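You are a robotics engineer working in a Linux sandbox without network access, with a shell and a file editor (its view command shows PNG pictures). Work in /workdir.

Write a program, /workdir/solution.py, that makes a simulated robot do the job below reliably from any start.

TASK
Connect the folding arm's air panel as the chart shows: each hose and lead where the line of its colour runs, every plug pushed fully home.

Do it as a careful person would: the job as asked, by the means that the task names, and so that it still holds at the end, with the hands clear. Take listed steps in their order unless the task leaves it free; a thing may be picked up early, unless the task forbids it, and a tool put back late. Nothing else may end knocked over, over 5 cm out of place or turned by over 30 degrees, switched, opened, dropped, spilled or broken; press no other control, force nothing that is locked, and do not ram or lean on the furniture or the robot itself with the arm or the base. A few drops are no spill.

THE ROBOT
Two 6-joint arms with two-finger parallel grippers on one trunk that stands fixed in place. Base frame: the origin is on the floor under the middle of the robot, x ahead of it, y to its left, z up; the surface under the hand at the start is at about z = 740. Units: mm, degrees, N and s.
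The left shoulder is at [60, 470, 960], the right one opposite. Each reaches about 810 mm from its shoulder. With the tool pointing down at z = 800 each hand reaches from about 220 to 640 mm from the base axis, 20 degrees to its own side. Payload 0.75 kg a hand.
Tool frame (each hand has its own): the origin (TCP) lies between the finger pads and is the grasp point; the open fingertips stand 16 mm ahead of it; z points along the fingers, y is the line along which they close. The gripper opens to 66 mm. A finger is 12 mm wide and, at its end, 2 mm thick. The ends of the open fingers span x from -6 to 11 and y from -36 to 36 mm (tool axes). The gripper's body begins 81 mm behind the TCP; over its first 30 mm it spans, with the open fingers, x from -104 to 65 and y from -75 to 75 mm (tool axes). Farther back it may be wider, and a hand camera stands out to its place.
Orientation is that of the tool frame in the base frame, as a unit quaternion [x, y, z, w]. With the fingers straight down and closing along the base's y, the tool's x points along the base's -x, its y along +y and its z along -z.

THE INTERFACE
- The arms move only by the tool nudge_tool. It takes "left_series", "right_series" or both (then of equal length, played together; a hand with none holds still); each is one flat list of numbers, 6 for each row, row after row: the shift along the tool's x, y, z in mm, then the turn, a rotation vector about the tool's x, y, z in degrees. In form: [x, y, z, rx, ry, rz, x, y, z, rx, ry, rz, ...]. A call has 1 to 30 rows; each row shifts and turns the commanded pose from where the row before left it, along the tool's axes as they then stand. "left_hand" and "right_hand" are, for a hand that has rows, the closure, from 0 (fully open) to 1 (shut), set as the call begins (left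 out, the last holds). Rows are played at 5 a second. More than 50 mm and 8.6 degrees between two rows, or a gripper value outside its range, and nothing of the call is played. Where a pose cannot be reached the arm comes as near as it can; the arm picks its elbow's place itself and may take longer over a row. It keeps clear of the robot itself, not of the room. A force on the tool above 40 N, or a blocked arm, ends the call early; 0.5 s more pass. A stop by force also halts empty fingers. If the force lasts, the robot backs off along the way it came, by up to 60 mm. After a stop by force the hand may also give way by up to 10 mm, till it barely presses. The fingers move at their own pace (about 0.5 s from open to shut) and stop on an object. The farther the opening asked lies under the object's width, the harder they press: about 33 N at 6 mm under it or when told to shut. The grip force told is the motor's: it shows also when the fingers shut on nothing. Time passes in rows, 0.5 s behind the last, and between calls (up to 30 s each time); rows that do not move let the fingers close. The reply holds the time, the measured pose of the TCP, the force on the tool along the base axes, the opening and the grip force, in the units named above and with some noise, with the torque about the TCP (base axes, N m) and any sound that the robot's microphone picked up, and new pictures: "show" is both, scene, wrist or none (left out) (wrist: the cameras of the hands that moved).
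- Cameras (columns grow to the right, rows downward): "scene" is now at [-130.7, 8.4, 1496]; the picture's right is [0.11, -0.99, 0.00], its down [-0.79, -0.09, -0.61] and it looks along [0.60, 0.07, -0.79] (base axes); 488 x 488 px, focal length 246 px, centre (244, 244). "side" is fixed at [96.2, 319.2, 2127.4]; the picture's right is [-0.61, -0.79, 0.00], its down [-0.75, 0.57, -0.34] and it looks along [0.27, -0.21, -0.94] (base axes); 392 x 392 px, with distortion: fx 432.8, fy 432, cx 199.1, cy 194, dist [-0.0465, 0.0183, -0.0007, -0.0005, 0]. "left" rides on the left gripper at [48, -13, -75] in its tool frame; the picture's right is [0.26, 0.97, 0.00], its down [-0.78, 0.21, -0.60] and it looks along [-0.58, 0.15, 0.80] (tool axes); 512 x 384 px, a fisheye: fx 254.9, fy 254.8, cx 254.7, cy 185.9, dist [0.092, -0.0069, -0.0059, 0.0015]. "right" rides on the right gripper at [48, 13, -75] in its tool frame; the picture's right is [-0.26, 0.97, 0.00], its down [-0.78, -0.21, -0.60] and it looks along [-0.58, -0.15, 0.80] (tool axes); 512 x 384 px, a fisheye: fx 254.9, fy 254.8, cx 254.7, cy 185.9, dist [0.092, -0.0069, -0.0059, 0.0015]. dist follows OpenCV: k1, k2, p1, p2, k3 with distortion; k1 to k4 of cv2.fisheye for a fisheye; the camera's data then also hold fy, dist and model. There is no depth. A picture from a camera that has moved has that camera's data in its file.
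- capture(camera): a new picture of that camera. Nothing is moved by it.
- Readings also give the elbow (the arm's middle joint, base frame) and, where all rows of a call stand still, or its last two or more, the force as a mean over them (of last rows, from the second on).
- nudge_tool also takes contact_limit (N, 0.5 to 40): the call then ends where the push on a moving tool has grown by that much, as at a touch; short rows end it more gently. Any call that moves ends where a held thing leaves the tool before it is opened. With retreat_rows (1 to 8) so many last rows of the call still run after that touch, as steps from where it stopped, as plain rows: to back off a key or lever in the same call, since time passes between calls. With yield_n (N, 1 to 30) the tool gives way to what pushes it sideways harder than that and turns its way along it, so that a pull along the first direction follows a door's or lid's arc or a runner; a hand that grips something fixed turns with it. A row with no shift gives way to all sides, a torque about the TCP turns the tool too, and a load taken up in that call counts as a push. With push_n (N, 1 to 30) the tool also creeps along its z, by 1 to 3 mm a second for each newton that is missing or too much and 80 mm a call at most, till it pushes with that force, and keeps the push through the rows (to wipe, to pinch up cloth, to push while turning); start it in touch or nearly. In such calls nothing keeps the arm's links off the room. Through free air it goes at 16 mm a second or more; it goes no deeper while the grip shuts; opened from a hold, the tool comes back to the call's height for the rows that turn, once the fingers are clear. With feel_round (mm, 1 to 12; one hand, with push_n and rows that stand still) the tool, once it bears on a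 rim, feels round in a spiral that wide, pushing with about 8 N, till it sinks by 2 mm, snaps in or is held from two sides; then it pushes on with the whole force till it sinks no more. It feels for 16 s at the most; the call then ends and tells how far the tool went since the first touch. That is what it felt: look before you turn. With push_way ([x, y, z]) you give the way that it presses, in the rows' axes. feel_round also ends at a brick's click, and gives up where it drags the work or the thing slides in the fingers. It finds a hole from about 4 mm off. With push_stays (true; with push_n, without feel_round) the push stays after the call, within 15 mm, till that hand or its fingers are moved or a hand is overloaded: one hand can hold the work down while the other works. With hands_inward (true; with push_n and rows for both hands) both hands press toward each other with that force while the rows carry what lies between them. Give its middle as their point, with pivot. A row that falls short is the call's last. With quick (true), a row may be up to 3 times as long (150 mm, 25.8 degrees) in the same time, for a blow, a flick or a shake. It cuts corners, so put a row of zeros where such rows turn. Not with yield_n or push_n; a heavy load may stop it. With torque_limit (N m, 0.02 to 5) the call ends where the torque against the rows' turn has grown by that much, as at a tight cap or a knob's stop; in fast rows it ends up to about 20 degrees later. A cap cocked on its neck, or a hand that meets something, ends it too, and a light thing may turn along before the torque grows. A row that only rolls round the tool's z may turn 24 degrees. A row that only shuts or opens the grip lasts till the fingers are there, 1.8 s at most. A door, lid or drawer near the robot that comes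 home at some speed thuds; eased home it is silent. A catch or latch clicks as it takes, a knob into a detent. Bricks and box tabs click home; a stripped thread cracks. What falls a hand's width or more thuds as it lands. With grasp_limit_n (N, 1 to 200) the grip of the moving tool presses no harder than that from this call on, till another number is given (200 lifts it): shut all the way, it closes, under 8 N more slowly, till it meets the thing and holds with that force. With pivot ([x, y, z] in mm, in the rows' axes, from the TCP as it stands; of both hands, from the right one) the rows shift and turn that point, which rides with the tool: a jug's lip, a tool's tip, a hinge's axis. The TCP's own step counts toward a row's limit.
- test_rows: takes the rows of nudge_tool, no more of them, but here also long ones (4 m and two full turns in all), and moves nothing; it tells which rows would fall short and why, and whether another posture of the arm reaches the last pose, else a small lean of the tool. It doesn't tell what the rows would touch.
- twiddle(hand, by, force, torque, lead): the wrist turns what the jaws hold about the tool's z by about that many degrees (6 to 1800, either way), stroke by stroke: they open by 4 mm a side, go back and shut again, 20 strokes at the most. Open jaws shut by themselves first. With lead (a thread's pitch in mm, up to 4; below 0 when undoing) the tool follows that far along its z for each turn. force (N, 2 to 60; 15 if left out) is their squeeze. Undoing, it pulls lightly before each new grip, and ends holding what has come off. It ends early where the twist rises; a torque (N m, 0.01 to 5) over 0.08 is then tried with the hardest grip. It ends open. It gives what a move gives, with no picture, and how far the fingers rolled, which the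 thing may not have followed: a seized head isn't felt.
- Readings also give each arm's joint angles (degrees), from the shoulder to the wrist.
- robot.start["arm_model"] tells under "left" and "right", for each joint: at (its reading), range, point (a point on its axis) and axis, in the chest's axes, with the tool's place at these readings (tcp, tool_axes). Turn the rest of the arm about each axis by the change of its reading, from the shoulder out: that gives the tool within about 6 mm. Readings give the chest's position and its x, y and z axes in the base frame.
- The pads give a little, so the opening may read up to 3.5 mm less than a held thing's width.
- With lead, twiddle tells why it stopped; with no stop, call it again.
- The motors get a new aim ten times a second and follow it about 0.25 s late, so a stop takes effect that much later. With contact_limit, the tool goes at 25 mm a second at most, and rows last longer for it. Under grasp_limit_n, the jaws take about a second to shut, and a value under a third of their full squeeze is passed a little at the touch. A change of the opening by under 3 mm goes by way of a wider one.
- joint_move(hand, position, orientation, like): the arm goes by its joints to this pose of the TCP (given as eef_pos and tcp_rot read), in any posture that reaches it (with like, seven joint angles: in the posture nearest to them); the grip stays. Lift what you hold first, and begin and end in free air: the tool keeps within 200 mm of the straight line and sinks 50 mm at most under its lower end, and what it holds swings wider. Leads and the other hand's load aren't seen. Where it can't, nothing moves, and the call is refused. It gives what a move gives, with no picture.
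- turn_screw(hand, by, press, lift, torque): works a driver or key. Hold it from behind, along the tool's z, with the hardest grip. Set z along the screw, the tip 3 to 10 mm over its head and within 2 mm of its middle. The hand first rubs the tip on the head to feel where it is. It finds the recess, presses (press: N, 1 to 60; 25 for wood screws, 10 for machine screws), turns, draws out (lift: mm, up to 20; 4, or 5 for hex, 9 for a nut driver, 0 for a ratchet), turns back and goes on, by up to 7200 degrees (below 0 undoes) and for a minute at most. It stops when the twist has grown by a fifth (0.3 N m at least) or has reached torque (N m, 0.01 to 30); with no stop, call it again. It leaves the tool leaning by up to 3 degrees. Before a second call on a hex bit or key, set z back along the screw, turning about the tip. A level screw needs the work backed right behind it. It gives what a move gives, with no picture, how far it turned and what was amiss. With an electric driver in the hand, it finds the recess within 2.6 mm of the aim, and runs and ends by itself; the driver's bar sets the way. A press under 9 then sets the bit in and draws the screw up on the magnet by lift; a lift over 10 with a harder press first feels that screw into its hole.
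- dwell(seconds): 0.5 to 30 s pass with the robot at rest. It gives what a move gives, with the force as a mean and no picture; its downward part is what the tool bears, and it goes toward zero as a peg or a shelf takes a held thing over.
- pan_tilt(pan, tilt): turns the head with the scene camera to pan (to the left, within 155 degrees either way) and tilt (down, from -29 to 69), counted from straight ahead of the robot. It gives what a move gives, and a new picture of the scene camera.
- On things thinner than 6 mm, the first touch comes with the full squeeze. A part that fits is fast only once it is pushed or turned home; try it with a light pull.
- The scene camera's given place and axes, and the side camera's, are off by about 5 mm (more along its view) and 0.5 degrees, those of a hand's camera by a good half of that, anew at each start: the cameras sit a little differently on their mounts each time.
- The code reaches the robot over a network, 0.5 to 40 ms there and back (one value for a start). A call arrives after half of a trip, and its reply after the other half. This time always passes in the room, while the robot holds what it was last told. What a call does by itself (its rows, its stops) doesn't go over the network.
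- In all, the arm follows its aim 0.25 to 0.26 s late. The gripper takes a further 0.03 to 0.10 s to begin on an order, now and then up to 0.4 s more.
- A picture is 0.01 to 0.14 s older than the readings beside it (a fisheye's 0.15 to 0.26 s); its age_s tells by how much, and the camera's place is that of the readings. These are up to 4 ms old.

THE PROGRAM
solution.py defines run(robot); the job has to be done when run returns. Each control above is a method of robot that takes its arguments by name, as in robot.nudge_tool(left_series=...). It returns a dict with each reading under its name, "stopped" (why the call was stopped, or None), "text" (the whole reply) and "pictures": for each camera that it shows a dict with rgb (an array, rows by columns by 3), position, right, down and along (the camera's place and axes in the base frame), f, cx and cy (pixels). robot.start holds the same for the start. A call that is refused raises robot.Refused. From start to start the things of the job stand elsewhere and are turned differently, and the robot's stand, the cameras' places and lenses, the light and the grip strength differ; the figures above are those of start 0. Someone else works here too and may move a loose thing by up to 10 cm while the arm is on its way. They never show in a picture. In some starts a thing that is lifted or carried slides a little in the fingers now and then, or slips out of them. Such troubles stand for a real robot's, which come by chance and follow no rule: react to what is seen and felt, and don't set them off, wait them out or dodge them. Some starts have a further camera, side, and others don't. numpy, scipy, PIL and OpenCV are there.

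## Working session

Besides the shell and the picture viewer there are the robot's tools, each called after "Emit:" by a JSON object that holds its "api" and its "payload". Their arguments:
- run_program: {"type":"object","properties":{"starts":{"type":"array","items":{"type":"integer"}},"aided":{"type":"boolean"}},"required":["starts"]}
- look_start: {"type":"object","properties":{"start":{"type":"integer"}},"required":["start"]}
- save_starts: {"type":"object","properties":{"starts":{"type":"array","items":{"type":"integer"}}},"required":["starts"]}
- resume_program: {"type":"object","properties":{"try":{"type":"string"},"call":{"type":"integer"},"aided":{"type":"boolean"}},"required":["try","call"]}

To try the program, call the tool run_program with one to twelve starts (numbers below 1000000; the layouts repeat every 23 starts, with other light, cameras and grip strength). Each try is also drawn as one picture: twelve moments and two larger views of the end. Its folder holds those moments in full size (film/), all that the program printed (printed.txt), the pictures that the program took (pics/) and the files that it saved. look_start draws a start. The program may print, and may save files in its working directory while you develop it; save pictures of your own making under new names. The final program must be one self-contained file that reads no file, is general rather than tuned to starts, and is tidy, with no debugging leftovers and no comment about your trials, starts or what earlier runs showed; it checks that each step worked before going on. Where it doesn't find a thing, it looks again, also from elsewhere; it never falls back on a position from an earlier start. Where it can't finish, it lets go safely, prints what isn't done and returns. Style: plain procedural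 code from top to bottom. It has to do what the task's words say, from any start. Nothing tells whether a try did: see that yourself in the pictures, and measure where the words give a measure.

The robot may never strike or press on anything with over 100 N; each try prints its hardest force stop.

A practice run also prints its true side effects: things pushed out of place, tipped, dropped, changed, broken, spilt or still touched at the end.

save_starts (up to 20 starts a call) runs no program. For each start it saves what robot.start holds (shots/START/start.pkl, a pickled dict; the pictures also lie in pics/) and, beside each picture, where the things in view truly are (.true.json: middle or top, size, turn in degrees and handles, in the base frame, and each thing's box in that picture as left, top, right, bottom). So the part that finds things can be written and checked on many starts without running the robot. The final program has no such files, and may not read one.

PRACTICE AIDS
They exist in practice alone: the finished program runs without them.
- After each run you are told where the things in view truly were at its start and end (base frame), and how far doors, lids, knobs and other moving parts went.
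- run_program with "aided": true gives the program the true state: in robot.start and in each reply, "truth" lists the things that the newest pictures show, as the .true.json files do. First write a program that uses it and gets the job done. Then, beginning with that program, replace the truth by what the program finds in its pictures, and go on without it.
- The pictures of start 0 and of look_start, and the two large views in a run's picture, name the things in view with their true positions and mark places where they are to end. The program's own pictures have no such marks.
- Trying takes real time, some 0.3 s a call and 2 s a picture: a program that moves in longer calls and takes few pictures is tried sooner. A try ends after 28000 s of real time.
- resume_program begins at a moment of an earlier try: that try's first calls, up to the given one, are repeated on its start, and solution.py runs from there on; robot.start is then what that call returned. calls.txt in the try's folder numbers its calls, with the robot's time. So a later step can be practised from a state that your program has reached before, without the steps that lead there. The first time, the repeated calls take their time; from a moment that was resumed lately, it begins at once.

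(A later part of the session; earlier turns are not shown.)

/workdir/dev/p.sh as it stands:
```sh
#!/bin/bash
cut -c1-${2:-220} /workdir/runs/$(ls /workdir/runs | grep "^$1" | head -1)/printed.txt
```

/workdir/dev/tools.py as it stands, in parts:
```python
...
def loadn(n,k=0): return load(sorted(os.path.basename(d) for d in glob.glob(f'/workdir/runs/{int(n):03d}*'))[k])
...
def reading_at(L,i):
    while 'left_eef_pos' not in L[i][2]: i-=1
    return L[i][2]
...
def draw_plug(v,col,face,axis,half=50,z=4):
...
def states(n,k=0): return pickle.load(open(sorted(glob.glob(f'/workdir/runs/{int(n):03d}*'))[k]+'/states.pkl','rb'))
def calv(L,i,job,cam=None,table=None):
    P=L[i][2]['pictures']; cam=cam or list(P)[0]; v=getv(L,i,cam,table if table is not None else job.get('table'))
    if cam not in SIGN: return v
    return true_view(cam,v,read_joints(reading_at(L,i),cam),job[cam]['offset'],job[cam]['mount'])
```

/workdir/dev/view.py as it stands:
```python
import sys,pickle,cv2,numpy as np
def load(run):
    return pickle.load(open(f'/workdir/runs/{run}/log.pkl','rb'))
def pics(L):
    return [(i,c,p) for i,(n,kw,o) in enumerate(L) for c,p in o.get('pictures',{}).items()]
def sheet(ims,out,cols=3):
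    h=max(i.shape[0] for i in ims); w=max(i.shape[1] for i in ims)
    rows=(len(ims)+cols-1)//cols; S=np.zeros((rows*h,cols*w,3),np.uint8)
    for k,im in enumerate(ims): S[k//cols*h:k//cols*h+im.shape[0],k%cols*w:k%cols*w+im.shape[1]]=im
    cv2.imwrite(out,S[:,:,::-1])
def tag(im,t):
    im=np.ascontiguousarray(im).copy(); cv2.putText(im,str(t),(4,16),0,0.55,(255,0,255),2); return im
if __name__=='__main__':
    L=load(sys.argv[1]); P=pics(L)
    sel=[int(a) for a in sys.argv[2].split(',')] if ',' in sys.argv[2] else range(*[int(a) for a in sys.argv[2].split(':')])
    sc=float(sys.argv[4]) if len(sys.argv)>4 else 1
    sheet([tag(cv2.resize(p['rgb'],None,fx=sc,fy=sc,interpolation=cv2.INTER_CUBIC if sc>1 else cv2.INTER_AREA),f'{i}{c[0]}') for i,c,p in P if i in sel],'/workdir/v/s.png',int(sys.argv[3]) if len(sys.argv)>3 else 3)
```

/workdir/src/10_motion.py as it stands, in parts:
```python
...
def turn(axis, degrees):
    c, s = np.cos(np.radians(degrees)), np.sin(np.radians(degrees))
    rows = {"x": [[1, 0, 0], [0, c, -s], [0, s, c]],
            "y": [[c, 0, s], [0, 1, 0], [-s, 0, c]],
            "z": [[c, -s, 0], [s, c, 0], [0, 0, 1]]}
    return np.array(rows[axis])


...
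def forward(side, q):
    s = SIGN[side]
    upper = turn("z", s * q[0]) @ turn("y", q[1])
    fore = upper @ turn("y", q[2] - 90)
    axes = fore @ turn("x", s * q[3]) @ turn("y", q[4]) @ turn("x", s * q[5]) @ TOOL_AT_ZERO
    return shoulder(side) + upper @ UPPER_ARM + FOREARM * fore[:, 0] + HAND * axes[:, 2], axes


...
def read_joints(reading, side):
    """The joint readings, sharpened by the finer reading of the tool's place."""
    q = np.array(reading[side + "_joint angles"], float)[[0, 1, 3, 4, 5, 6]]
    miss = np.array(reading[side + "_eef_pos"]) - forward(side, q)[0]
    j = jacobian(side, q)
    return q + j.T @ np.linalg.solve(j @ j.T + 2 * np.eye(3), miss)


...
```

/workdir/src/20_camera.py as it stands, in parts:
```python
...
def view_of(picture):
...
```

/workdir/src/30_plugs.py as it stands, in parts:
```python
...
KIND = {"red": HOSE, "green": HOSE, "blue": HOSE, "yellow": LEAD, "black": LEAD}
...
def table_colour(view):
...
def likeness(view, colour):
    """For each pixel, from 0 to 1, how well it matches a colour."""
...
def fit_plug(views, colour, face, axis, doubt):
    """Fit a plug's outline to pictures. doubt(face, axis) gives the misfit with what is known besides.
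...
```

```bash
cd /workdir; cat src/40_panel.py src/60_survey.py; cat dev/rec.py dev/tools.py
```

```text
# ---------------------------------------------------------------- panel

SOCKET_Z = TABLE_Z + 44.5
# Places of the sockets on the panel, from COIL: toward the back, toward the left.
SOCKETS = {"COIL": (0, 0), "B": (0, 64), "A": (0, 112), "P": (0, 160), "OUT": (0, 238.2),
           "ARM": (122.6, -8.2), "HOME": (122.6, 33.8), "BEAM": (122.6, 75.8),
           "UP": (122.6, 174), "SW": (122.6, 231), "DOWN": (122.6, 288)}


def on_panel(panel, back, left, z=SOCKET_Z):
    return np.array([panel[0], panel[1], z]) + np.stack([back, left, 0 * back], -1) @ turn("z", panel[2]).T


def socket_place(panel, name):
    return on_panel(panel, *SOCKETS[name])


def ring_map(view, centre, reach, step):
    """For each point of a level grid: how well the edges round it run like those of a socket's rings."""
    top = read(view["image"], project(view, level_grid(centre, reach, step)))
    top = cv2.GaussianBlur(top, (0, 0), 0.5 / step)
    gx, gy = (cv2.Sobel(top, cv2.CV_32F, *order) / (8 * step) for order in ((1, 0), (0, 1)))
    energy = (gx * gx + gy * gy).sum(2) + 60
    y, x, _ = np.moveaxis(level_grid(np.zeros(3), 12, step), -1, 0)
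    r = np.hypot(x, y) + 1e-6
    weight = np.exp(-(r - 9.4)**2 / 1.5) + 1.5 * np.exp(-((r - 4.6) / 1.8)**4)
    weight /= weight.sum() * r**2
    return (cv2.filter2D((gx * gx - gy * gy).sum(2) / energy, -1, weight * (x * x - y * y))
            + cv2.filter2D((2 * gx * gy).sum(2) / energy, -1, weight * 2 * x * y))


def find_rings(view, centre, reach, step):
    """The pixels at the middle of all that looks like a socket."""
    score = ring_map(view, centre, reach, step)
    grid = level_grid(centre, reach, step)
    peaks = (score > 0.4) & (score == cv2.dilate(score, np.ones((21, 21))))
    i, j = np.nonzero(peaks[1:-1, 1:-1]) + np.ones((2, 1), int)
    fine = [(c - a) / np.maximum(2 * (2 * score[i, j] - a - c), 1e-6)
            for a, c in ((score[i - 1, j], score[i + 1, j]), (score[i, j - 1], score[i, j + 1]))]
    pixels = project(view, grid[i, j] + step * np.stack(fine + [0 * i], -1))
    return pixels[in_picture(view, pixels, 6)]


def match_rings(view, places, rings, doubt):
    """The likeliest pairing of sockets with rings, for a view whose pose is in doubt by so much."""
    expected = project(view, places)
    slopes = np.stack([project(moved_view(view, 0.01 * e), places) - expected for e in np.eye(6)], -1) / 0.01
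    gaps = rings[None] - expected[:, None]
    best = (0.0, [])
    for first in np.ndindex(*gaps.shape[:2]):
        change, spread, pairs, merit, pair = np.zeros(6), np.diag(doubt**2), [], 0.0, first
        while True:
            scatter = slopes @ spread @ slopes.transpose(0, 2, 1) + 2.0**2 * np.eye(2)
            left = gaps - (slopes @ change)[:, None]
            surprise = np.einsum("srj,sjk,srk->sr", left, np.linalg.inv(scatter), left)
            for socket, ring in pairs:
                surprise[socket], surprise[:, ring] = np.inf, np.inf
            if pairs:
                pair = np.unravel_index(surprise.argmin(), surprise.shape)
            if surprise[pair] > 14:
                break
            gain = spread @ slopes[pair[0]].T @ np.linalg.inv(scatter[pair[0]])
            change, spread = change + gain @ left[pair], spread - gain @ slopes[pair[0]] @ spread
            merit += 15 - surprise[pair]
            pairs.append(pair)
        best = max(best, (merit, pairs))
    return best[1]


def locate(view, panel, names, doubt=(12, 12, 6, 3, 3, 3)):
    """Correct a view's pose by the sockets that it shows. Gives the view and the pixels of those sockets."""
    doubt, change, seen = np.array(doubt, float), np.zeros(6), {}
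    for share, step in ((1.0, 0.8), (0.3, 0.55)):
        moved = moved_view(view, change)
        near = [name for name in names if in_picture(moved, project(moved, socket_place(panel, name)), -90 * share)]
        places = np.array([socket_place(panel, name) for name in near]).reshape(-1, 3)
        rings = find_rings(moved, on_panel(panel, 61, 140), 205, step)
        pairs = match_rings(moved, places, rings, share * doubt)
        if not pairs:
            break
        which, ring = np.array(pairs).T
        seen = {near[k]: rings[n] for k, n in pairs}
        change = least_squares(lambda x: np.r_[np.ravel(project(moved_view(view, x), places[which]) - rings[ring]) / 0.3,
                                               x / doubt], change, loss="soft_l1").x
    return moved_view(view, change), seen


def calibrate(job):
    """Fit the panel's pose and the arms' offsets to all sockets that the hands' cameras have seen."""
    doubts = np.array([0.6, 0.6, 0.6, 3, 3, 3, 2, 2, 2, 0.3, 0.3, 0.3])

    def misfit(x):
        arms = dict(zip(SIGN, x[3:].reshape(2, 12)))
        parts = [arm / doubts for arm in arms.values()]
        for (side, given, q), rings in job["sightings"]:
            view = true_view(side, given, q, arms[side][:6], arms[side][6:])
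            places = on_panel(x[:3], *np.array([SOCKETS[name] for name in rings]).T)
            size = np.linalg.norm(places - view["position"], axis=1, keepdims=True) / view["f"]
            parts.append(np.ravel((project(view, places) - list(rings.values())) * size) / np.sqrt(len(rings)) / 0.6)
        return np.concatenate(parts)

    start = np.concatenate([job["panel"]] + [np.r_[job[side]["offset"], job[side]["mount"]] for side in SIGN])
    x = least_squares(misfit, start, loss="soft_l1", max_nfev=12).x
    job["panel"] = x[:3]
    for side, arm in zip(SIGN, x[3:].reshape(2, 12)):
        job[side]["offset"], job[side]["mount"] = arm[:6], arm[6:]


def guess_panel(view):
    """The panel's rough pose, from its yellow control box as the head sees it, or None."""
    grid = level_grid(np.array([550.0, 0, SOCKET_Z - 15]), 400, 4)
    yellow = read(likeness(view, "yellow"), project(view, grid)) > 0.6
    boxes = cv2.boxFilter(yellow.astype(np.float32), -1, (31, 15)) - cv2.boxFilter(yellow.astype(np.float32), -1, (61, 45))
    boxes = cv2.GaussianBlur(boxes, (0, 0), 2)
    middle = grid[np.unravel_index(boxes.argmax(), boxes.shape)]
    return np.r_[middle[:2] - SOCKETS["HOME"], 0] if boxes.max() > 0.25 else None


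# ---------------------------------------------------------------- survey

PARKED = np.array([0.0, -15.0, 118.0, 0.0, 77.0, 0.0])
EYE, GAZE = np.array([48.0, 0, -75]), unit(np.array([-0.3, 0, 1]))


def swing(job, side, q):
    return follow(job, side, swing_path(side, joints(job, side), q))


def viewing(side, target, distance, off_heading, lean, roll):
    """The posture in which a hand's camera sees a place above its fingers, or None."""
    axes = leaning(bearing(target - shoulder(side)) + SIGN[side] * off_heading, lean) @ turn("z", SIGN[side] * roll)
    q = inverse(side, target - axes @ (EYE + distance * GAZE), axes)
    return q if in_range(q) else None


def survey_panel(job, side):
    """Look at the sockets from postures that differ in each joint of the wrist."""
    for number, look_from in enumerate(((240, 0, 15, 0), (240, -55, 40, 0), (240, 55, 45, 0), (230, 0, 20, 90),
                                        (230, 40, 40, 165), (230, -35, 30, 130))):
        middle = on_panel(job["panel"], 50, 134)
        toward = unit((shoulder(side) - middle) * [1, 1, 0])
        postures = [viewing(side, middle + k * toward, *look_from) for k in range(20, 200, 20)]
        postures = [q for q in postures if q is not None and q[2] > 50]
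        if postures:
            swing(job, side, postures[0])
            view = look(job, side)
            rings = locate(view, job["panel"], SOCKETS, (12, 12, 6, 3, 3, 3) if job["sightings"] else (30, 30, 6, 3, 3, 6))[1]
            if len(rings) >= 4:
                job["sightings"].append((view["taken"], rings))
                calibrate(job)
            say('survey', side, postures[0].round(), len(rings), job["panel"], job[side]["offset"], job[side]["mount"])
    swing(job, side, PARKED)


import pickle, time, copy, glob
np.set_printoptions(precision=2, suppress=True, linewidth=170)
LOG=[]; STATES={}; JOB=[None]
def snap():
    if JOB[0] is not None: STATES[len(LOG)-1]=copy.deepcopy({k:v for k,v in JOB[0].items() if k not in ('robot','reading','views')})
class Rec:
    def __init__(s, robot):
        s.r=robot; s.start=robot.start; s.Refused=robot.Refused; s.truth=robot.start.get('truth')
        LOG.append(('start',{},robot.start))
    def __getattr__(s,name):
        def f(**kw):
            snap()
            out=getattr(s.r,name)(**kw)
            LOG.append((name,kw,out))
            if out.get('truth'): s.truth=out['truth']
            extra=[k for k in out if k not in KNOWN and 'mean force' not in k and 'joints allow' not in k]
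            if out['stopped'] or extra: print('   [%d]'%(len(LOG)-1),name,out['stopped'],{k:out[k] for k in extra})
            return out
        return f
KNOWN=['stops so far','stopped','text','t','chest position','chest axes','head pan, tilt','truth','pictures','taken','arm_model']+[s+k for s in ('left_','right_') for k in ('eef_pos','tcp_rot','contact_force','torque','opening','grasp_force','joint angles','elbow')]
def save():
    snap(); pickle.dump(LOG,open('log.pkl','wb')); pickle.dump(STATES,open('states.pkl','wb'))
def restore(job,run,call):
    job.update(pickle.load(open(glob.glob('/workdir/runs/%03d*/states.pkl'%run)[0] if isinstance(run,int) else '/workdir/runs/%s/states.pkl'%run,'rb'))[call])
def say(*a): print(len(LOG)-1,*a)
def tplugs(rb,col): return [(t['centre'],t['tilt']) for t in rb.truth or [] if t['name'].startswith(col) and 'plug' in t['name']]
def st(job,side,tag,want=None):
    r=job['reading']; p,R=tool(job,side)
    say(tag,'p',p,'' if want is None else 'err %s'%(p-want),'lag',job[side]['aim']-read_joints(r,side),'F',r.get(side+'_mean force',r[side+'_contact_force']),'open',r[side+'_opening'])
import sys,pickle,glob,os
sys.path.insert(0,'/workdir/dev')
from view import load,pics,sheet,tag
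for _f in sorted(glob.glob('/workdir/src/*.py')): exec(compile(open(_f).read(),_f,'exec'))
np.set_printoptions(precision=2,suppress=True,linewidth=170)
def loadn(n,k=0): return load(sorted(os.path.basename(d) for d in glob.glob(f'/workdir/runs/{int(n):03d}*'))[k])
def getv(L,i,cam=None,table=None):
    P=L[i][2]['pictures']; v=view_of(P[cam] if cam else list(P.values())[0])
    v['table']=table_colour(v) if table is None else table
    return v
def reading_at(L,i):
    while 'left_eef_pos' not in L[i][2]: i-=1
    return L[i][2]
def toolat(L,i,side): return tool({'reading':reading_at(L,i)},side)
def draw_plug(v,col,face,axis,half=50,z=4):
    pts,_=outline(v['position'],face,axis,KIND[col]['radius']); uv=project(v,pts); c=project(v,face-8*axis).astype(int)
    o=c-half; M=np.array([[z,0,-o[0]*z],[0,z,-o[1]*z]],float)
    im=cv2.warpAffine(v['rgb'],M,(2*half*z,2*half*z),flags=cv2.INTER_CUBIC)
    sp,_,f=find_edges(v,col,face,axis,2)
    for u,s,k in zip(uv,sp,f):
        cv2.circle(im,tuple(((u-o)*z).round().astype(int).tolist()),1,(255,255,255) if k and np.linalg.norm(u-s)<0.9 else (255,0,255),-1)
    cv2.circle(im,tuple(((project(v,face+KIND[col]['pin']*axis)-o)*z).round().astype(int).tolist()),2,(0,255,255),-1)
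    return im
def states(n,k=0): return pickle.load(open(sorted(glob.glob(f'/workdir/runs/{int(n):03d}*'))[k]+'/states.pkl','rb'))
def calv(L,i,job,cam=None,table=None):
    P=L[i][2]['pictures']; cam=cam or list(P)[0]; v=getv(L,i,cam,table if table is not None else job.get('table'))
    if cam not in SIGN: return v
    return true_view(cam,v,read_joints(reading_at(L,i),cam),job[cam]['offset'],job[cam]['mount'])
```

```bash
cd /workdir; cat dev/exl.py dev/ex5.py dev/ex6.py dev/t9.py dev/view.py; dev/p.sh 009 200; cat runs/009_start0/calls.txt | tail -8 | cut -c1-200; ls shots/0 shots/0/pics
```

```text
def heading(deg): return np.stack([np.cos(np.radians(deg)),np.sin(np.radians(deg)),0*np.asarray(deg)],-1)
def lying(job,side,col,face,axis,reach,spread):
    v=look(job,side); v['table']=job['table']
    g=np.arange(-reach,reach+.1,1.5); H=bearing(axis)+np.arange(-spread,spread+.1,5)
    dx,dy,h=[a.ravel() for a in np.meshgrid(g,g,H)]
    ax=heading(h); F=face-14*axis+np.stack([dx,dy,0*dx],-1)+14*ax
    sc=cover(v,col,F,ax); k=sc.argmax()
    f,a,sh=fit_plug([v],col,F[k],ax[k],lambda f,a:np.array([(f[2]-747.5)/1.5,a[2]/0.02]))
    p,R=tool(job,side)
    say('lying',sc[k].round(2),f,bearing(a).round(1),np.degrees(np.arcsin(a[2])).round(1),sh,'tool',(f-p)@R,a@R)
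    return f,a
def held(job,side,col,ft,at):
    v=look(job,side); v['table']=job['table']; p,R=tool(job,side)
    f,a,sh=fit_plug([v],col,p+R@ft,R@at,lambda f,a:np.r_[((f-p)@R-ft)/3,(a@R-at)/0.15])
    ft,at=(f-p)@R,a@R
    say('held',ft,at,'alpha',np.degrees(np.arctan2(at[0],at[2])).round(1),sh,'tilt',np.degrees(np.arccos(-a[2])).round(1),tplugs(job['robot'],col))
    return v,ft,at
def grasp(job,side,col,face,axis,**opt):
    def pose(f,a):
        a=unit(a*[1,1,0]); return f-22*a+UP*6, leaning(bearing(a),45,True)
    tcp,R=pose(face,axis); job[side]['closure']=0.45
    follow(job,side,swing_path(side,joints(job,side),inverse(side,tcp+UP*70,R)))
    v=look(job,side); job['table']=table_colour(v)
    face,axis=lying(job,side,col,face,axis,12,15); tcp,R=pose(face,axis)
    slide(job,side,tcp+UP*22,R); st(job,side,'hover',tcp+UP*22)
    face,axis=lying(job,side,col,face,axis,6,5); tcp,R=pose(face,axis)
    for h in (8,2,-2,-6,-10,-14):
        slide(job,side,tcp+UP*h,R,learn=h>5,still=2); st(job,side,h,tcp+UP*h)
        if tool(job,side)[0][2]>tcp[2]+h+2.5 and h<0: break
    face,axis=lying(job,side,col,face,axis,3,0)
    job[side]['closure']=1; send(job,side,[],still=6,**opt); st(job,side,'grip')
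    p,R=tool(job,side); ft,at=(face-p)@R,axis@R; ft[1]=0; at[1]=0
    at=unit(at); held(job,side,col,ft,at)
    slide(job,side,p+UP*90,R,step=12,learn=False); held(job,side,col,ft,at)
    return ft,at
def upright(at,head):
    """tool axes that set the held plug upright"""
    R=leaning(head,np.degrees(np.arctan2(at[0],at[2]))); a=R@at
    return spin(np.degrees(np.cross(a,-UP)))@R

def tipstate(job,side,col,name,ft,at):
    v,f2,a2=held(job,side,col,ft,at); w,seen=locate(v,job['panel'],SOCKETS,(3,3,2,1,1,1)); p,R=tool(job,side); S=socket_place(job['panel'],name)
    D=w['axes']@v['axes'].T; face=w['position']+D@(p+R@ft-v['position']); ax=D@R@at
    say('tip',face+KIND[col]['pin']*ax-S,'axis',ax,len(seen),name in seen,'corr',face-(p+R@ft),spin_of(D))
    return face,ax,D
def run(robot):
    rb=Rec(robot); job=new_job(rb); JOB[0]=job; side='right'; col='green'
    try:
        for s in SIGN: take_aim(job,s,PARKED)
        v=look(job,'scene'); v['table']=table_colour(v); job['panel']=guess_panel(v); say(job['panel'])
        for s in ('right','left'): survey_panel(job,s)
        a=heading(63); ft,at=grasp(job,side,col,np.array([381,-162,747.5])+13*a,a)
        job['ft'],job['at']=ft,at
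        S=socket_place(job['panel'],'B'); R2=upright(at,15)
        t2=S+UP*50-R2@ft
        swing(job,side,inverse(side,t2,R2)); st(job,side,'over',t2); say(joints(job,side))
        for h in (24,19):
            face,ax,D=tipstate(job,side,col,'B',ft,at); p,R=tool(job,side)
            t2=p+R@ft+(S+UP*h-face)-R2@ft
            slide(job,side,t2,R2); st(job,side,'hover',t2)
        face,ax,D=tipstate(job,side,col,'B',ft,at); p,R=tool(job,side)
        job['goal']=(p+(S-(face+14*ax)),R2)
        for h in (2,-1,-4,-7,-10,-13,-16,-20,-24,-28,-32,-36,-40):
            t=job['goal'][0]+UP*h
            slide(job,side,t,R2,learn=False,still=2,step=2); st(job,side,h,t)
            if h in (-4,-13,-28,-40): tipstate(job,side,col,'B',ft,at)
    finally: save()
def run(robot):
    rb=Rec(robot); job=new_job(rb); JOB[0]=job; side='right'; col='green'
    try:
        restore(job,8,59); job['ft']=job['ft']-job[side]['mount'][:3]; calibrate(job); calibrate(job); job['ft']=job['ft']+job[side]['mount'][:3]
        ft,at=job['ft'],job['at']; say(job['panel'],job[side],ft)
        tipstate(job,side,col,'B',ft,at); st(job,side,'start')
        p,R=tool(job,side); t0=time.time()
        job['reading']=rb.nudge_tool(right_series=[0.]*12,right_hand=1,push_n=15,feel_round=4,push_way=(R.T@-UP).tolist()); print(job['reading']['text'])
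        st(job,side,'felt'); tipstate(job,side,col,'B',ft,at)
    finally: save()
from tools import *
import json,time
T=0;bad=[];ims=[];stat={c:[0,0,0] for c in KIND}
for k in range(40):
    S=pickle.load(open(f'/workdir/shots/{k}/start.pkl','rb'))
    for side in SIGN:
        v=view_of(S['pictures'][side]); v['table']=table_colour(v)
        v=true_view(side,v,read_joints(S,side),np.array([0,0,0,0,1.5,0]),np.zeros(6))
        tr=[t for t in json.load(open(f'/workdir/shots/{k}/pics/000_{side}.true.json'))['things'] if 'plug' in t['name']]
        im=v['rgb'].copy(); flag=False
        for col in KIND:
            t0=time.time(); P=find_plugs(v,col,lambda p:(p[...,0]>200)&(p[...,0]<760)&(abs(p[...,1])<650)); T+=time.time()-t0
            mine=[t for t in tr if t['name'].startswith(col)]; used=set()
            for p in P:
                u=project(v,middle_of(p)); hit=[n for n,t in enumerate(mine) if 'box' in t and t['box'][0]-6<u[0]<t['box'][2]+6 and t['box'][1]-6<u[1]<t['box'][3]+6]
                ok=bool(hit); used|=set(hit)
                good=ok and p['axis'][1]*np.sign(-80+140-middle_of(p)[1])>0
                stat[col][0 if good else 1]+=1
                if not good: flag=True; print(k,side,col,'FP' if not ok else 'DIR',middle_of(p),bearing(p['axis']).round(),p['share'],p['sense'].round(2))
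                cv2.arrowedLine(im,tuple(u.astype(int).tolist()),tuple(project(v,p['face']+25*p['axis']).astype(int).tolist()),(0,255,255) if good else (255,0,255),1)
            for n,t in enumerate(mine):
                if n not in used and 'box' in t:
                    stat[col][2]+=1; b=t['box']; cv2.rectangle(im,(b[0]-2,b[1]-2),(b[2]+2,b[3]+2),(255,0,0),1); flag=True
        if flag: ims.append(tag(im,f'{k}{side[0]}'))
print(stat,T/400,len(ims)); sheet(ims[:16],'/workdir/v/s.png',4)
import sys,pickle,cv2,numpy as np
def load(run):
    return pickle.load(open(f'/workdir/runs/{run}/log.pkl','rb'))
def pics(L):
    return [(i,c,p) for i,(n,kw,o) in enumerate(L) for c,p in o.get('pictures',{}).items()]
def sheet(ims,out,cols=3):
    h=max(i.shape[0] for i in ims); w=max(i.shape[1] for i in ims)
    rows=(len(ims)+cols-1)//cols; S=np.zeros((rows*h,cols*w,3),np.uint8)
    for k,im in enumerate(ims): S[k//cols*h:k//cols*h+im.shape[0],k%cols*w:k%cols*w+im.shape[1]]=im
    cv2.imwrite(out,S[:,:,::-1])
def tag(im,t):
    im=np.ascontiguousarray(im).copy(); cv2.putText(im,str(t),(4,16),0,0.55,(255,0,255),2); return im
if __name__=='__main__':
    L=load(sys.argv[1]); P=pics(L)
    sel=[int(a) for a in sys.argv[2].split(',')] if ',' in sys.argv[2] else range(*[int(a) for a in sys.argv[2].split(':')])
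    sc=float(sys.argv[4]) if len(sys.argv)>4 else 1
    sheet([tag(cv2.resize(p['rgb'],None,fx=sc,fy=sc,interpolation=cv2.INTER_CUBIC if sc>1 else cv2.INTER_AREA),f'{i}{c[0]}') for i,c,p in P if i in sel],'/workdir/v/s.png',int(sys.argv[3]) if len(sys.argv)>3 else 3)
0 [452.46 -38.24   0.14] {'aim': array([ 62.55,  47.57,  71.4 , -58.11,  36.74,  86.69]), 'closure': 1, 'offset': array([-1.15, -0.01, -0.17,  3.27,  1.91, -2.04]), 'mount': array([-0.15, -0.  ,  0.83
1 held [10.49 -1.05 10.15] [ 0.58 -0.2   0.79] alpha 36.3 0.275 tilt 14.2 [([318.0, -61.0, 748.0], 90), ([453.0, 25.0, 812.0], 1)]
1 tip [-4.75 -0.62  3.16] axis [-0.01 -0.   -1.  ] 5 True corr [ 0.5  -0.39 -0.27] [0.23 0.04 0.32]
1 start p [443.02  24.17 817.68]  lag [-0.16 -0.89 -1.07 -1.12 -0.41  0.99] F [-3.48, -5.75, 2.06] open 13.6
   [2] nudge_tool stopped in row 2 (right hand): it sank and bears again, or is held from two sides; the commanded pose is now the measured one {'the right tool went since the first touch': [3.3, -0.6
t: 156.3
left_eef_pos: [341.0, 476.9, 1001.5]
left_tcp_rot: [0.008, 0.999, 0.022, 0.024]
left_contact_force: [1.6, 0.1, 1.0]
left_mean force: [0.49, 0.08, 0.06]
left_torque: [0.01, 0.1, 0.0]
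left_opening: 66.0
left_grasp_force: 0.0
left_joint angles: [0.3, -15.3, 0.0, 117.7, -2.6, 74.8, 0.1]
left_elbow: [37.8, 470.0, 1264.9]
right_eef_pos: [439.5, 39.7, 805.2]
right_tcp_rot: [-0.151, 0.899, 0.085, 0.403]
right_contact_force: [-2.4, -3.9, 4.5]
right_mean force: [-0.3, -0.2, 9.51]
right_torque: [0.04, 0.09, 0.11]
right_opening: 13.6
right_grasp_force: 33.3
right_joint angles: [62.2, 49.9, 0.0, 74.8, -65.8, 32.5, 94.0]
right_elbow: [185.1, -233.0, 1108.0]
right joints allow a turn about the tool's z of: [80.0, -270.0]
the right tool went since the first touch: [3.3, -0.6, -14.2]
chest position: [-0.2, -0.1, 959.9]
chest axes: [[1.0, 0.0, 0.0001], [0.0, 1.0, 0.0], [-0.0001, 0.0, 1.0]]
head pan, tilt: [6.3, 52.5]
heard: snap
stops so far: 1, the hardest at 40 N
stopped in row 2 (right hand): it sank and bears again, or is held from two sides; the commanded pose is now the measured one
2 felt p [448.39  25.04 801.74]  lag [ 0.35 -2.29 -3.41  7.69  4.22 -7.31] F [-0.3, -0.2, 9.51] open 13.6
3 held [10.01 -0.08 14.13] [ 0.76 -0.03  0.64] alpha 49.9 0.375 tilt 3.0 [([318.0, -61.0, 748.0], 90), ([458.0, 26.0, 796.0], 1)]
3 tip [  1.42   1.46 -12.55] axis [ 0.03  0.03 -1.  ] 3 False corr [ 0.14 -0.37 -0.3 ] [0.21 0.08 0.11]
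55 136.1 s nudge_tool
56 136.1 s capture
57 137.3 s nudge_tool
58 137.3 s capture
59 139.0 s nudge_tool
60 139.5 s capture
61 156.3 s nudge_tool
62 156.3 s capture
shots/0:
pics
start.pkl

shots/0/pics:
000_left.json
000_left.png
000_left.true.json
000_right.json
000_right.png
000_right.true.json
000_scene.json
000_scene.png
000_scene.true.json
000_side.json
000_side.png
000_side.true.json
```

View /workdir/start0/pics/000_scene.png

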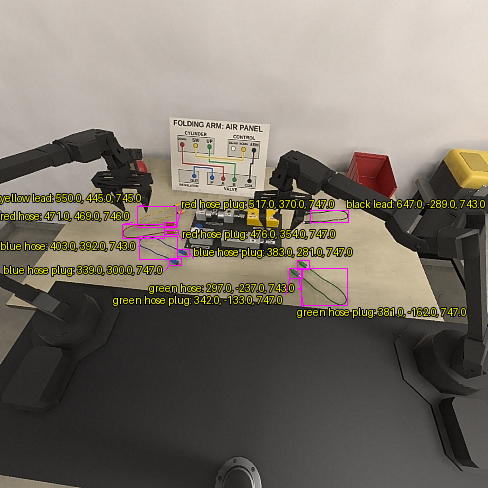

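```bash
cd /workdir; cat shots/0/pics/000_side.true.json | head -c 1500; echo; cat > dev/lay.py <<'E'
from tools import *
import json
def layout(k):
    th={}
    for kk in (k,k+23):
        for f in glob.glob(f'/workdir/shots/{kk}/pics/*.true.json'):
            for t in json.load(open(f))['things']:
                th[(t['name'],tuple(np.round(np.array(t.get('centre',t.get('top')))/3).astype(int)))]=t
        if th: break
    return list(th.values())
if __name__=='__main__':
  for k in range(23):
    T=layout(k); s=''
    for c in KIND:
        P=[t for t in T if t['name'].startswith(c) and 'plug' in t['name']]
        s+=' '+c[:2]+':'+'/'.join('%d,%d'%tuple(t['centre'][:2]) for t in P)
    print(k,s)
E
cd dev; python3 lay.py
```

```text
{"time_s": 0.0, "things": [{"name": "blue hose", "centre": [403.0, 392.0, 743.0], "corners": [[348.0, 322.0, 747.0], [392.0, 303.0, 747.0], [445.0, 448.0, 742.0], [410.0, 461.0, 742.0]], "top_z": 748.0, "box": [128, 267, 150, 288]}, {"name": "blue hose plug", "centre": [339.0, 300.0, 747.0], "size": [15.0, 15.0, 52.0], "yaw": 150.0, "tilt": 90, "foot_top_z": [740.0, 755.0], "box": [150, 277, 166, 284]}, {"name": "blue hose plug", "centre": [383.0, 281.0, 747.0], "size": [15.0, 15.0, 52.0], "yaw": 149.0, "tilt": 90, "foot_top_z": [740.0, 755.0], "box": [146, 263, 162, 270]}, {"name": "red hose", "centre": [471.0, 469.0, 746.0], "corners": [[435.0, 530.0, 744.0], [471.0, 377.0, 747.0], [513.0, 393.0, 747.0], [468.0, 539.0, 750.0]], "top_z": 751.0, "box": [71, 269, 90, 302]}, {"name": "red hose plug", "centre": [476.0, 354.0, 747.0], "size": [15.0, 15.0, 52.0], "yaw": -168.0, "tilt": 90, "foot_top_z": [739.0, 756.0]}, {"name": "red hose plug", "centre": [517.0, 370.0, 747.0], "size": [15.0, 15.0, 52.0], "yaw": -170.0, "tilt": 90, "foot_top_z":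 [739.0, 756.0], "box": [106, 244, 114, 251]}, {"name": "green hose", "centre": [297.0, -237.0, 743.0], "corners": [[241.0, -283.0, 742.0], [265.0, -301.0, 742.0], [367.0, -181.0, 747.0], [328.0, -153.0, 747.0]], "top_z": 748.0, "box": [268, 186, 317, 203]}, {"name": "green hose plug", "centre": [342.0, -133.0, 747.0], "size": [15.0, 15.0, 52.0], "yaw": -32.0, "tilt": 90, "foot_top_z": [740.0, 755.0], "box": [254, 199, 269, 204]}, {"name": 
0  re:476,354/517,370 gr:342,-133/381,-162 bl:339,300/383,281 ye:591,344/633,370 bl:594,-192/640,-179
1  re:486,326/533,337 gr:326,-134/370,-114 bl:294,188/341,189 ye:661,281/702,305 bl:405,-195/452,-186
2  re:472,339/520,342 gr:385,-197/433,-198 bl:286,242/327,217 ye:575,323/623,327 bl:497,-242/542,-226
3  re:501,311/549,304 gr:403,-191/451,-187 bl:398,334/445,343 ye:603,304/646,281 bl:576,-214/624,-215
4  re:457,300/499,324 gr:321,-151/365,-132 bl:308,175/347,204 ye:670,295/710,322 bl:502,-237/550,-241
5  re:498,306/546,307 gr:341,-206/387,-221 bl:408,338/453,354 ye:644,345/689,328 bl:519,-205/566,-193
6  re:476,310/523,303 gr:387,-253/430,-247 bl:345,272/385,298 ye:566,350/614,346 bl:533,-236/554,-274
7  re:497,287/536,316 gr:419,-189/465,-195 bl:340,295/387,296 ye:597,332/645,328 bl:501,-209/548,-214
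8  re:443,294/489,282 gr:321,-230/360,-202 bl:321,229/363,252 ye:559,367/607,365 bl:564,-236/610,-223
9  re:472,327/512,327 gr:346,-223/392,-208 bl:318,219/362,201 ye:599,306/633,330 bl:477,-224/525,-228
10  re:502,316/550,310 gr:375,-178/416,-203 bl:372,294/420,287 ye:614,335/659,317 bl:512,-206/559,-199
11  re:487,335/531,327 gr:386,-204/438,-197 bl:294,261/336,282 ye:634,286/683,283 bl:512,-197/544,-233
12  re:471,353/518,348 gr:390,-233/436,-221 bl:323,251/367,231 ye:604,367/645,341 bl:575,-229/620,-247
13  re:430,345/478,349 gr:275,-81/316,-106 bl:290,229/330,255 ye:567,327/614,333 bl:510,-180/553,-202
14  re:471,336/519,342 gr:281,-76/328,-86 bl:379,279/417,308 ye:564,291/612,293 bl:580,-197/628,-191
15  re:493,261/540,253 gr:271,-267/316,-249 bl:391,234/437,220 ye:600,189/644,208 bl:554,-337/601,-327
16  re:495,325/543,324 gr:329,-131/373,-112 bl:394,331/442,329 ye:655,322/701,335 bl:450,-198/493,-220
17  re:504,304/552,306 gr:319,-105/367,-103 bl:313,229/353,255 ye:654,308/702,305 bl:588,-202/627,-230
18  re:462,300/514,314 gr:336,-191/382,-175 bl:369,330/410,296 ye:629,321/672,302 bl:571,-244/618,-235
19  re:497,313/544,306 gr:351,-196/398,-186 bl:308,203/353,217 ye:602,317/649,305 bl:546,-212/586,-185
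20  re:486,368/532,379 gr:287,-120/331,-138 bl:305,261/352,249 ye:597,383/645,379 bl:549,-205/590,-180
21  re:482,227/529,231 gr:280,-220/328,-224 bl:390,205/438,212 ye:580,190/627,198 bl:542,-300/589,-295
22  re:493,210/534,184 gr:300,-178/348,-179 bl:378,232/419,208 ye:592,249/639,239 bl:628,-294/671,-273
```

```bash
cd /workdir; python3 - <<'E'
import sys; sys.path.insert(0,'dev')
from tools import *
L=loadn(8); print([(i,c[0]) for i,c,p in pics(L)])
E
python3 dev/view.py 008_start0 5,7,22,35,37,58 3 1; ls runs/008_start0 runs/008_start0/film
```

```text
[(0, 's'), (0, 'r'), (0, 'l'), (0, 's'), (3, 's'), (5, 'r'), (7, 'r'), (10, 'r'), (13, 'r'), (15, 'r'), (18, 'r'), (22, 'l'), (24, 'l'), (27, 'l'), (30, 'l'), (32, 'l'), (36, 'l'), (40, 'r'), (41, 'r'), (43, 'r'), (47, 'r'), (49, 'r'), (51, 'r'), (54, 'r'), (56, 'r'), (58, 'r'), (62, 'r'), (66, 'r'), (71, 'r'), (75, 'r')]
runs/008_start0:
calls.txt
film
film.png
log.pkl
pics
printed.txt
solution.py
states.pkl

runs/008_start0/film:
00_0s.png
01_12s.png
02_27s.png
03_48s.png
04_62s.png
05_78s.png
06_90s.png
07_108s.png
08_122s.png
09_142s.png
10_161s.png
11_175s.png
```

View /workdir/v/s.png

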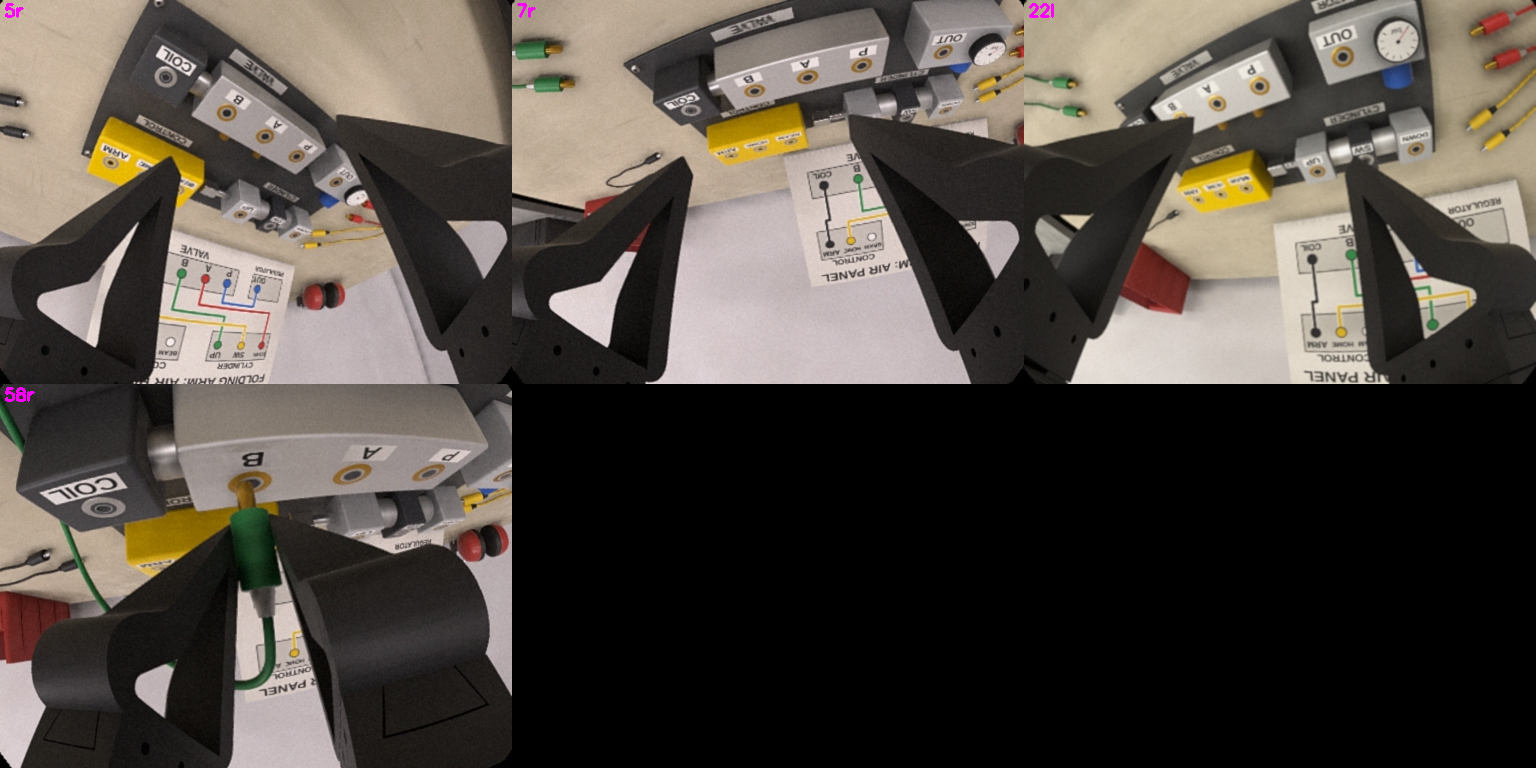

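```bash
cd /workdir/dev; cat > t10.py <<'E'
from tools import *
L=loadn(8); job=states(9)[1]; ims=[]
ft,at=job['ft'],job['at']; print(ft,at)
for i in (47,49,51,54,56,58,62,66,71,75):
    v=calv(L,i,job); p,R=forward('right',read_joints(reading_at(L,i),'right')+job['right']['offset'])
    out=[]
    for d,da in ((np.zeros(3),0),(np.array([2,0,-2.]),6),(np.array([-2,0,2.]),-6)):
        a0=turn('y',da)@at; f0=ft+d
        f,a,sh=fit_plug([v],'green',p+R@f0,R@a0,lambda f,a:np.r_[((f-p)@R-f0)/[4,0.7,4],(a@R-a0)/[0.2,0.02,0.2]])
        a_=a@R; out.append('%s %.1f %.2f'%(((f-p)@R).round(1),np.degrees(np.arctan2(a_[0],a_[2])),sh))
    print(i,*out); ims.append(tag(draw_plug(v,'green',f,a,60,3),i))
sheet(ims[:8],'/workdir/v/s.png',4)
E
python3 t10.py
```

```text
[ 7.76  0.35 14.41] [0.71 0.   0.71]
47 [ 9.2 -0.6 15.2] 43.5 0.97 [ 9.3 -0.6 15. ] 44.0 0.97 [ 9.1 -0.6 15.3] 43.1 0.97
49 [ 8.1 -0.6 15.8] 45.6 0.90 [ 8.4 -0.6 15.5] 46.9 0.93 [ 8.  -0.6 15.9] 45.1 0.90
51 [ 8.6  0.2 14.4] 45.5 0.60 [ 8.6  0.  14.4] 45.5 0.68 [ 8.3  0.5 14.8] 44.2 0.68
54 [ 7.8 -0.5 14.4] 44.9 0.42 [ 8.4 -0.4 13.9] 47.5 0.38 [ 7.5 -0.5 14.7] 43.7 0.40
56 [ 9.  -0.4 13.9] 46.6 0.35 [ 9.2 -0.4 13.9] 47.4 0.35 [ 8.9 -0.4 14. ] 45.8 0.38
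58 [ 9.5 -0.6 14.9] 43.5 0.72 [ 9.6 -0.6 14.8] 43.9 0.75 [ 9.4 -0.6 15.1] 42.9 0.72
62 [ 9.7 -0.2 14.9] 43.8 0.70 [ 9.8 -0.2 14.8] 44.4 0.70 [ 8.3 -0.3 14.3] 44.7 0.38
66 [ 8.8 -0.5 13.9] 47.2 0.33 [ 8.9 -0.5 13.6] 48.1 0.35 [ 8.5 -0.6 14. ] 46.3 0.30
71 [ 8.9 -0.3 13.3] 46.0 0.40 [10.3 -0.3 14.5] 45.7 0.78 [ 8.7 -0.3 13.4] 46.5 0.35
75 [ 9.2 -0.3 13.2] 43.7 0.30 [10.1 -0.4 14.7] 44.9 0.78 [ 9.  -0.3 13.3] 42.9 0.30
```

View /workdir/v/s.png

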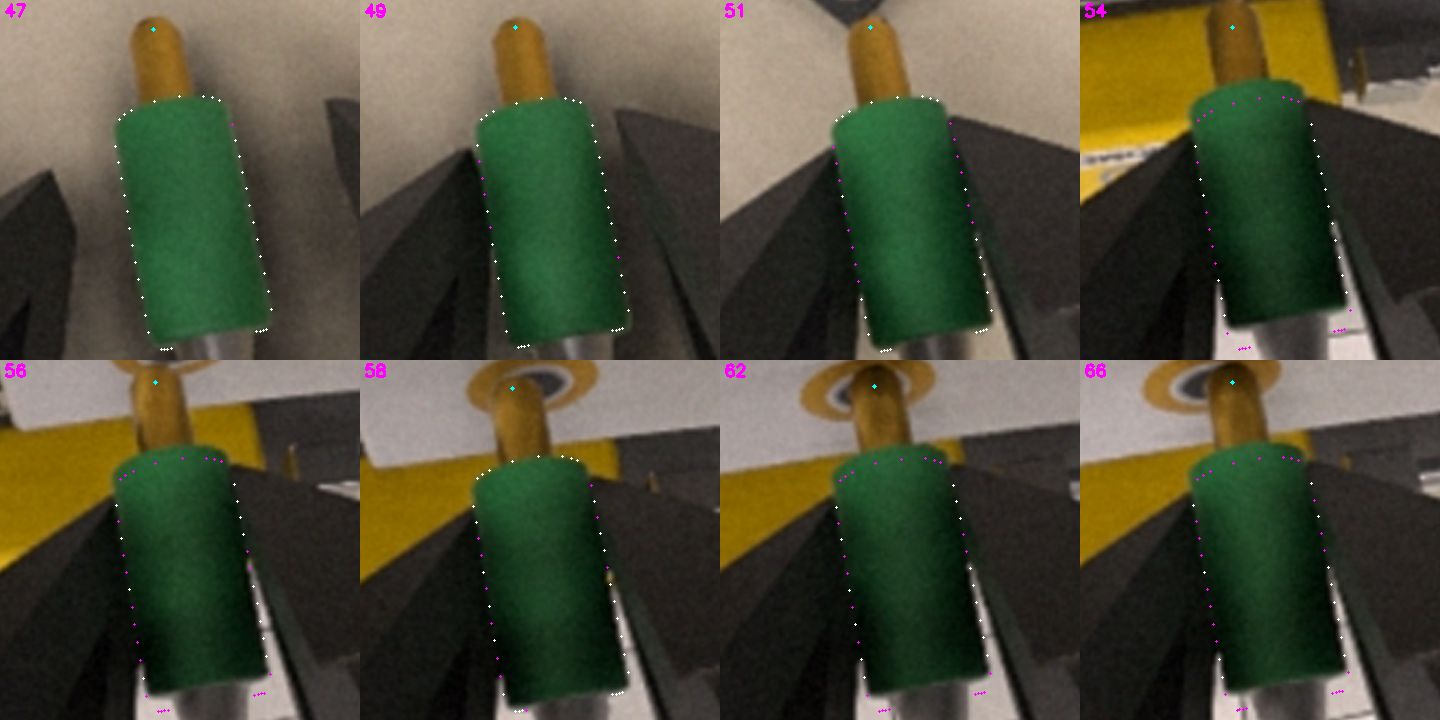

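```bash
cd /workdir/dev; cat > t11.py <<'E'
from tools import *
import json
ims=[]
for k in range(40):
    S=pickle.load(open(f'/workdir/shots/{k}/start.pkl','rb'))
    for side in ['right']:
        v=view_of(S['pictures'][side]); v['table']=table_colour(v)
        tr=[t for t in json.load(open(f'/workdir/shots/{k}/pics/000_{side}.true.json'))['things'] if 'plug' in t['name'] and t['name'].startswith('black') and 'box' in t]
        if tr:
            b=tr[0]['box']; c=np.array([b[0]+b[2],b[1]+b[3]])//2; M=np.array([[3,0,-(c[0]-32)*3],[0,3,-(c[1]-32)*3]],float)
            a=cv2.warpAffine(v['rgb'],M,(192,192),flags=cv2.INTER_CUBIC); m=cv2.warpAffine(likeness(v,'black'),M,(192,192))
            ims.append(tag(np.vstack([a,np.uint8(m[...,None]*[255,255,255])]),k))
print(len(ims)); sheet(ims[:16],'/workdir/v/s.png',8)
E
python3 t11.py
```

```text
39
```

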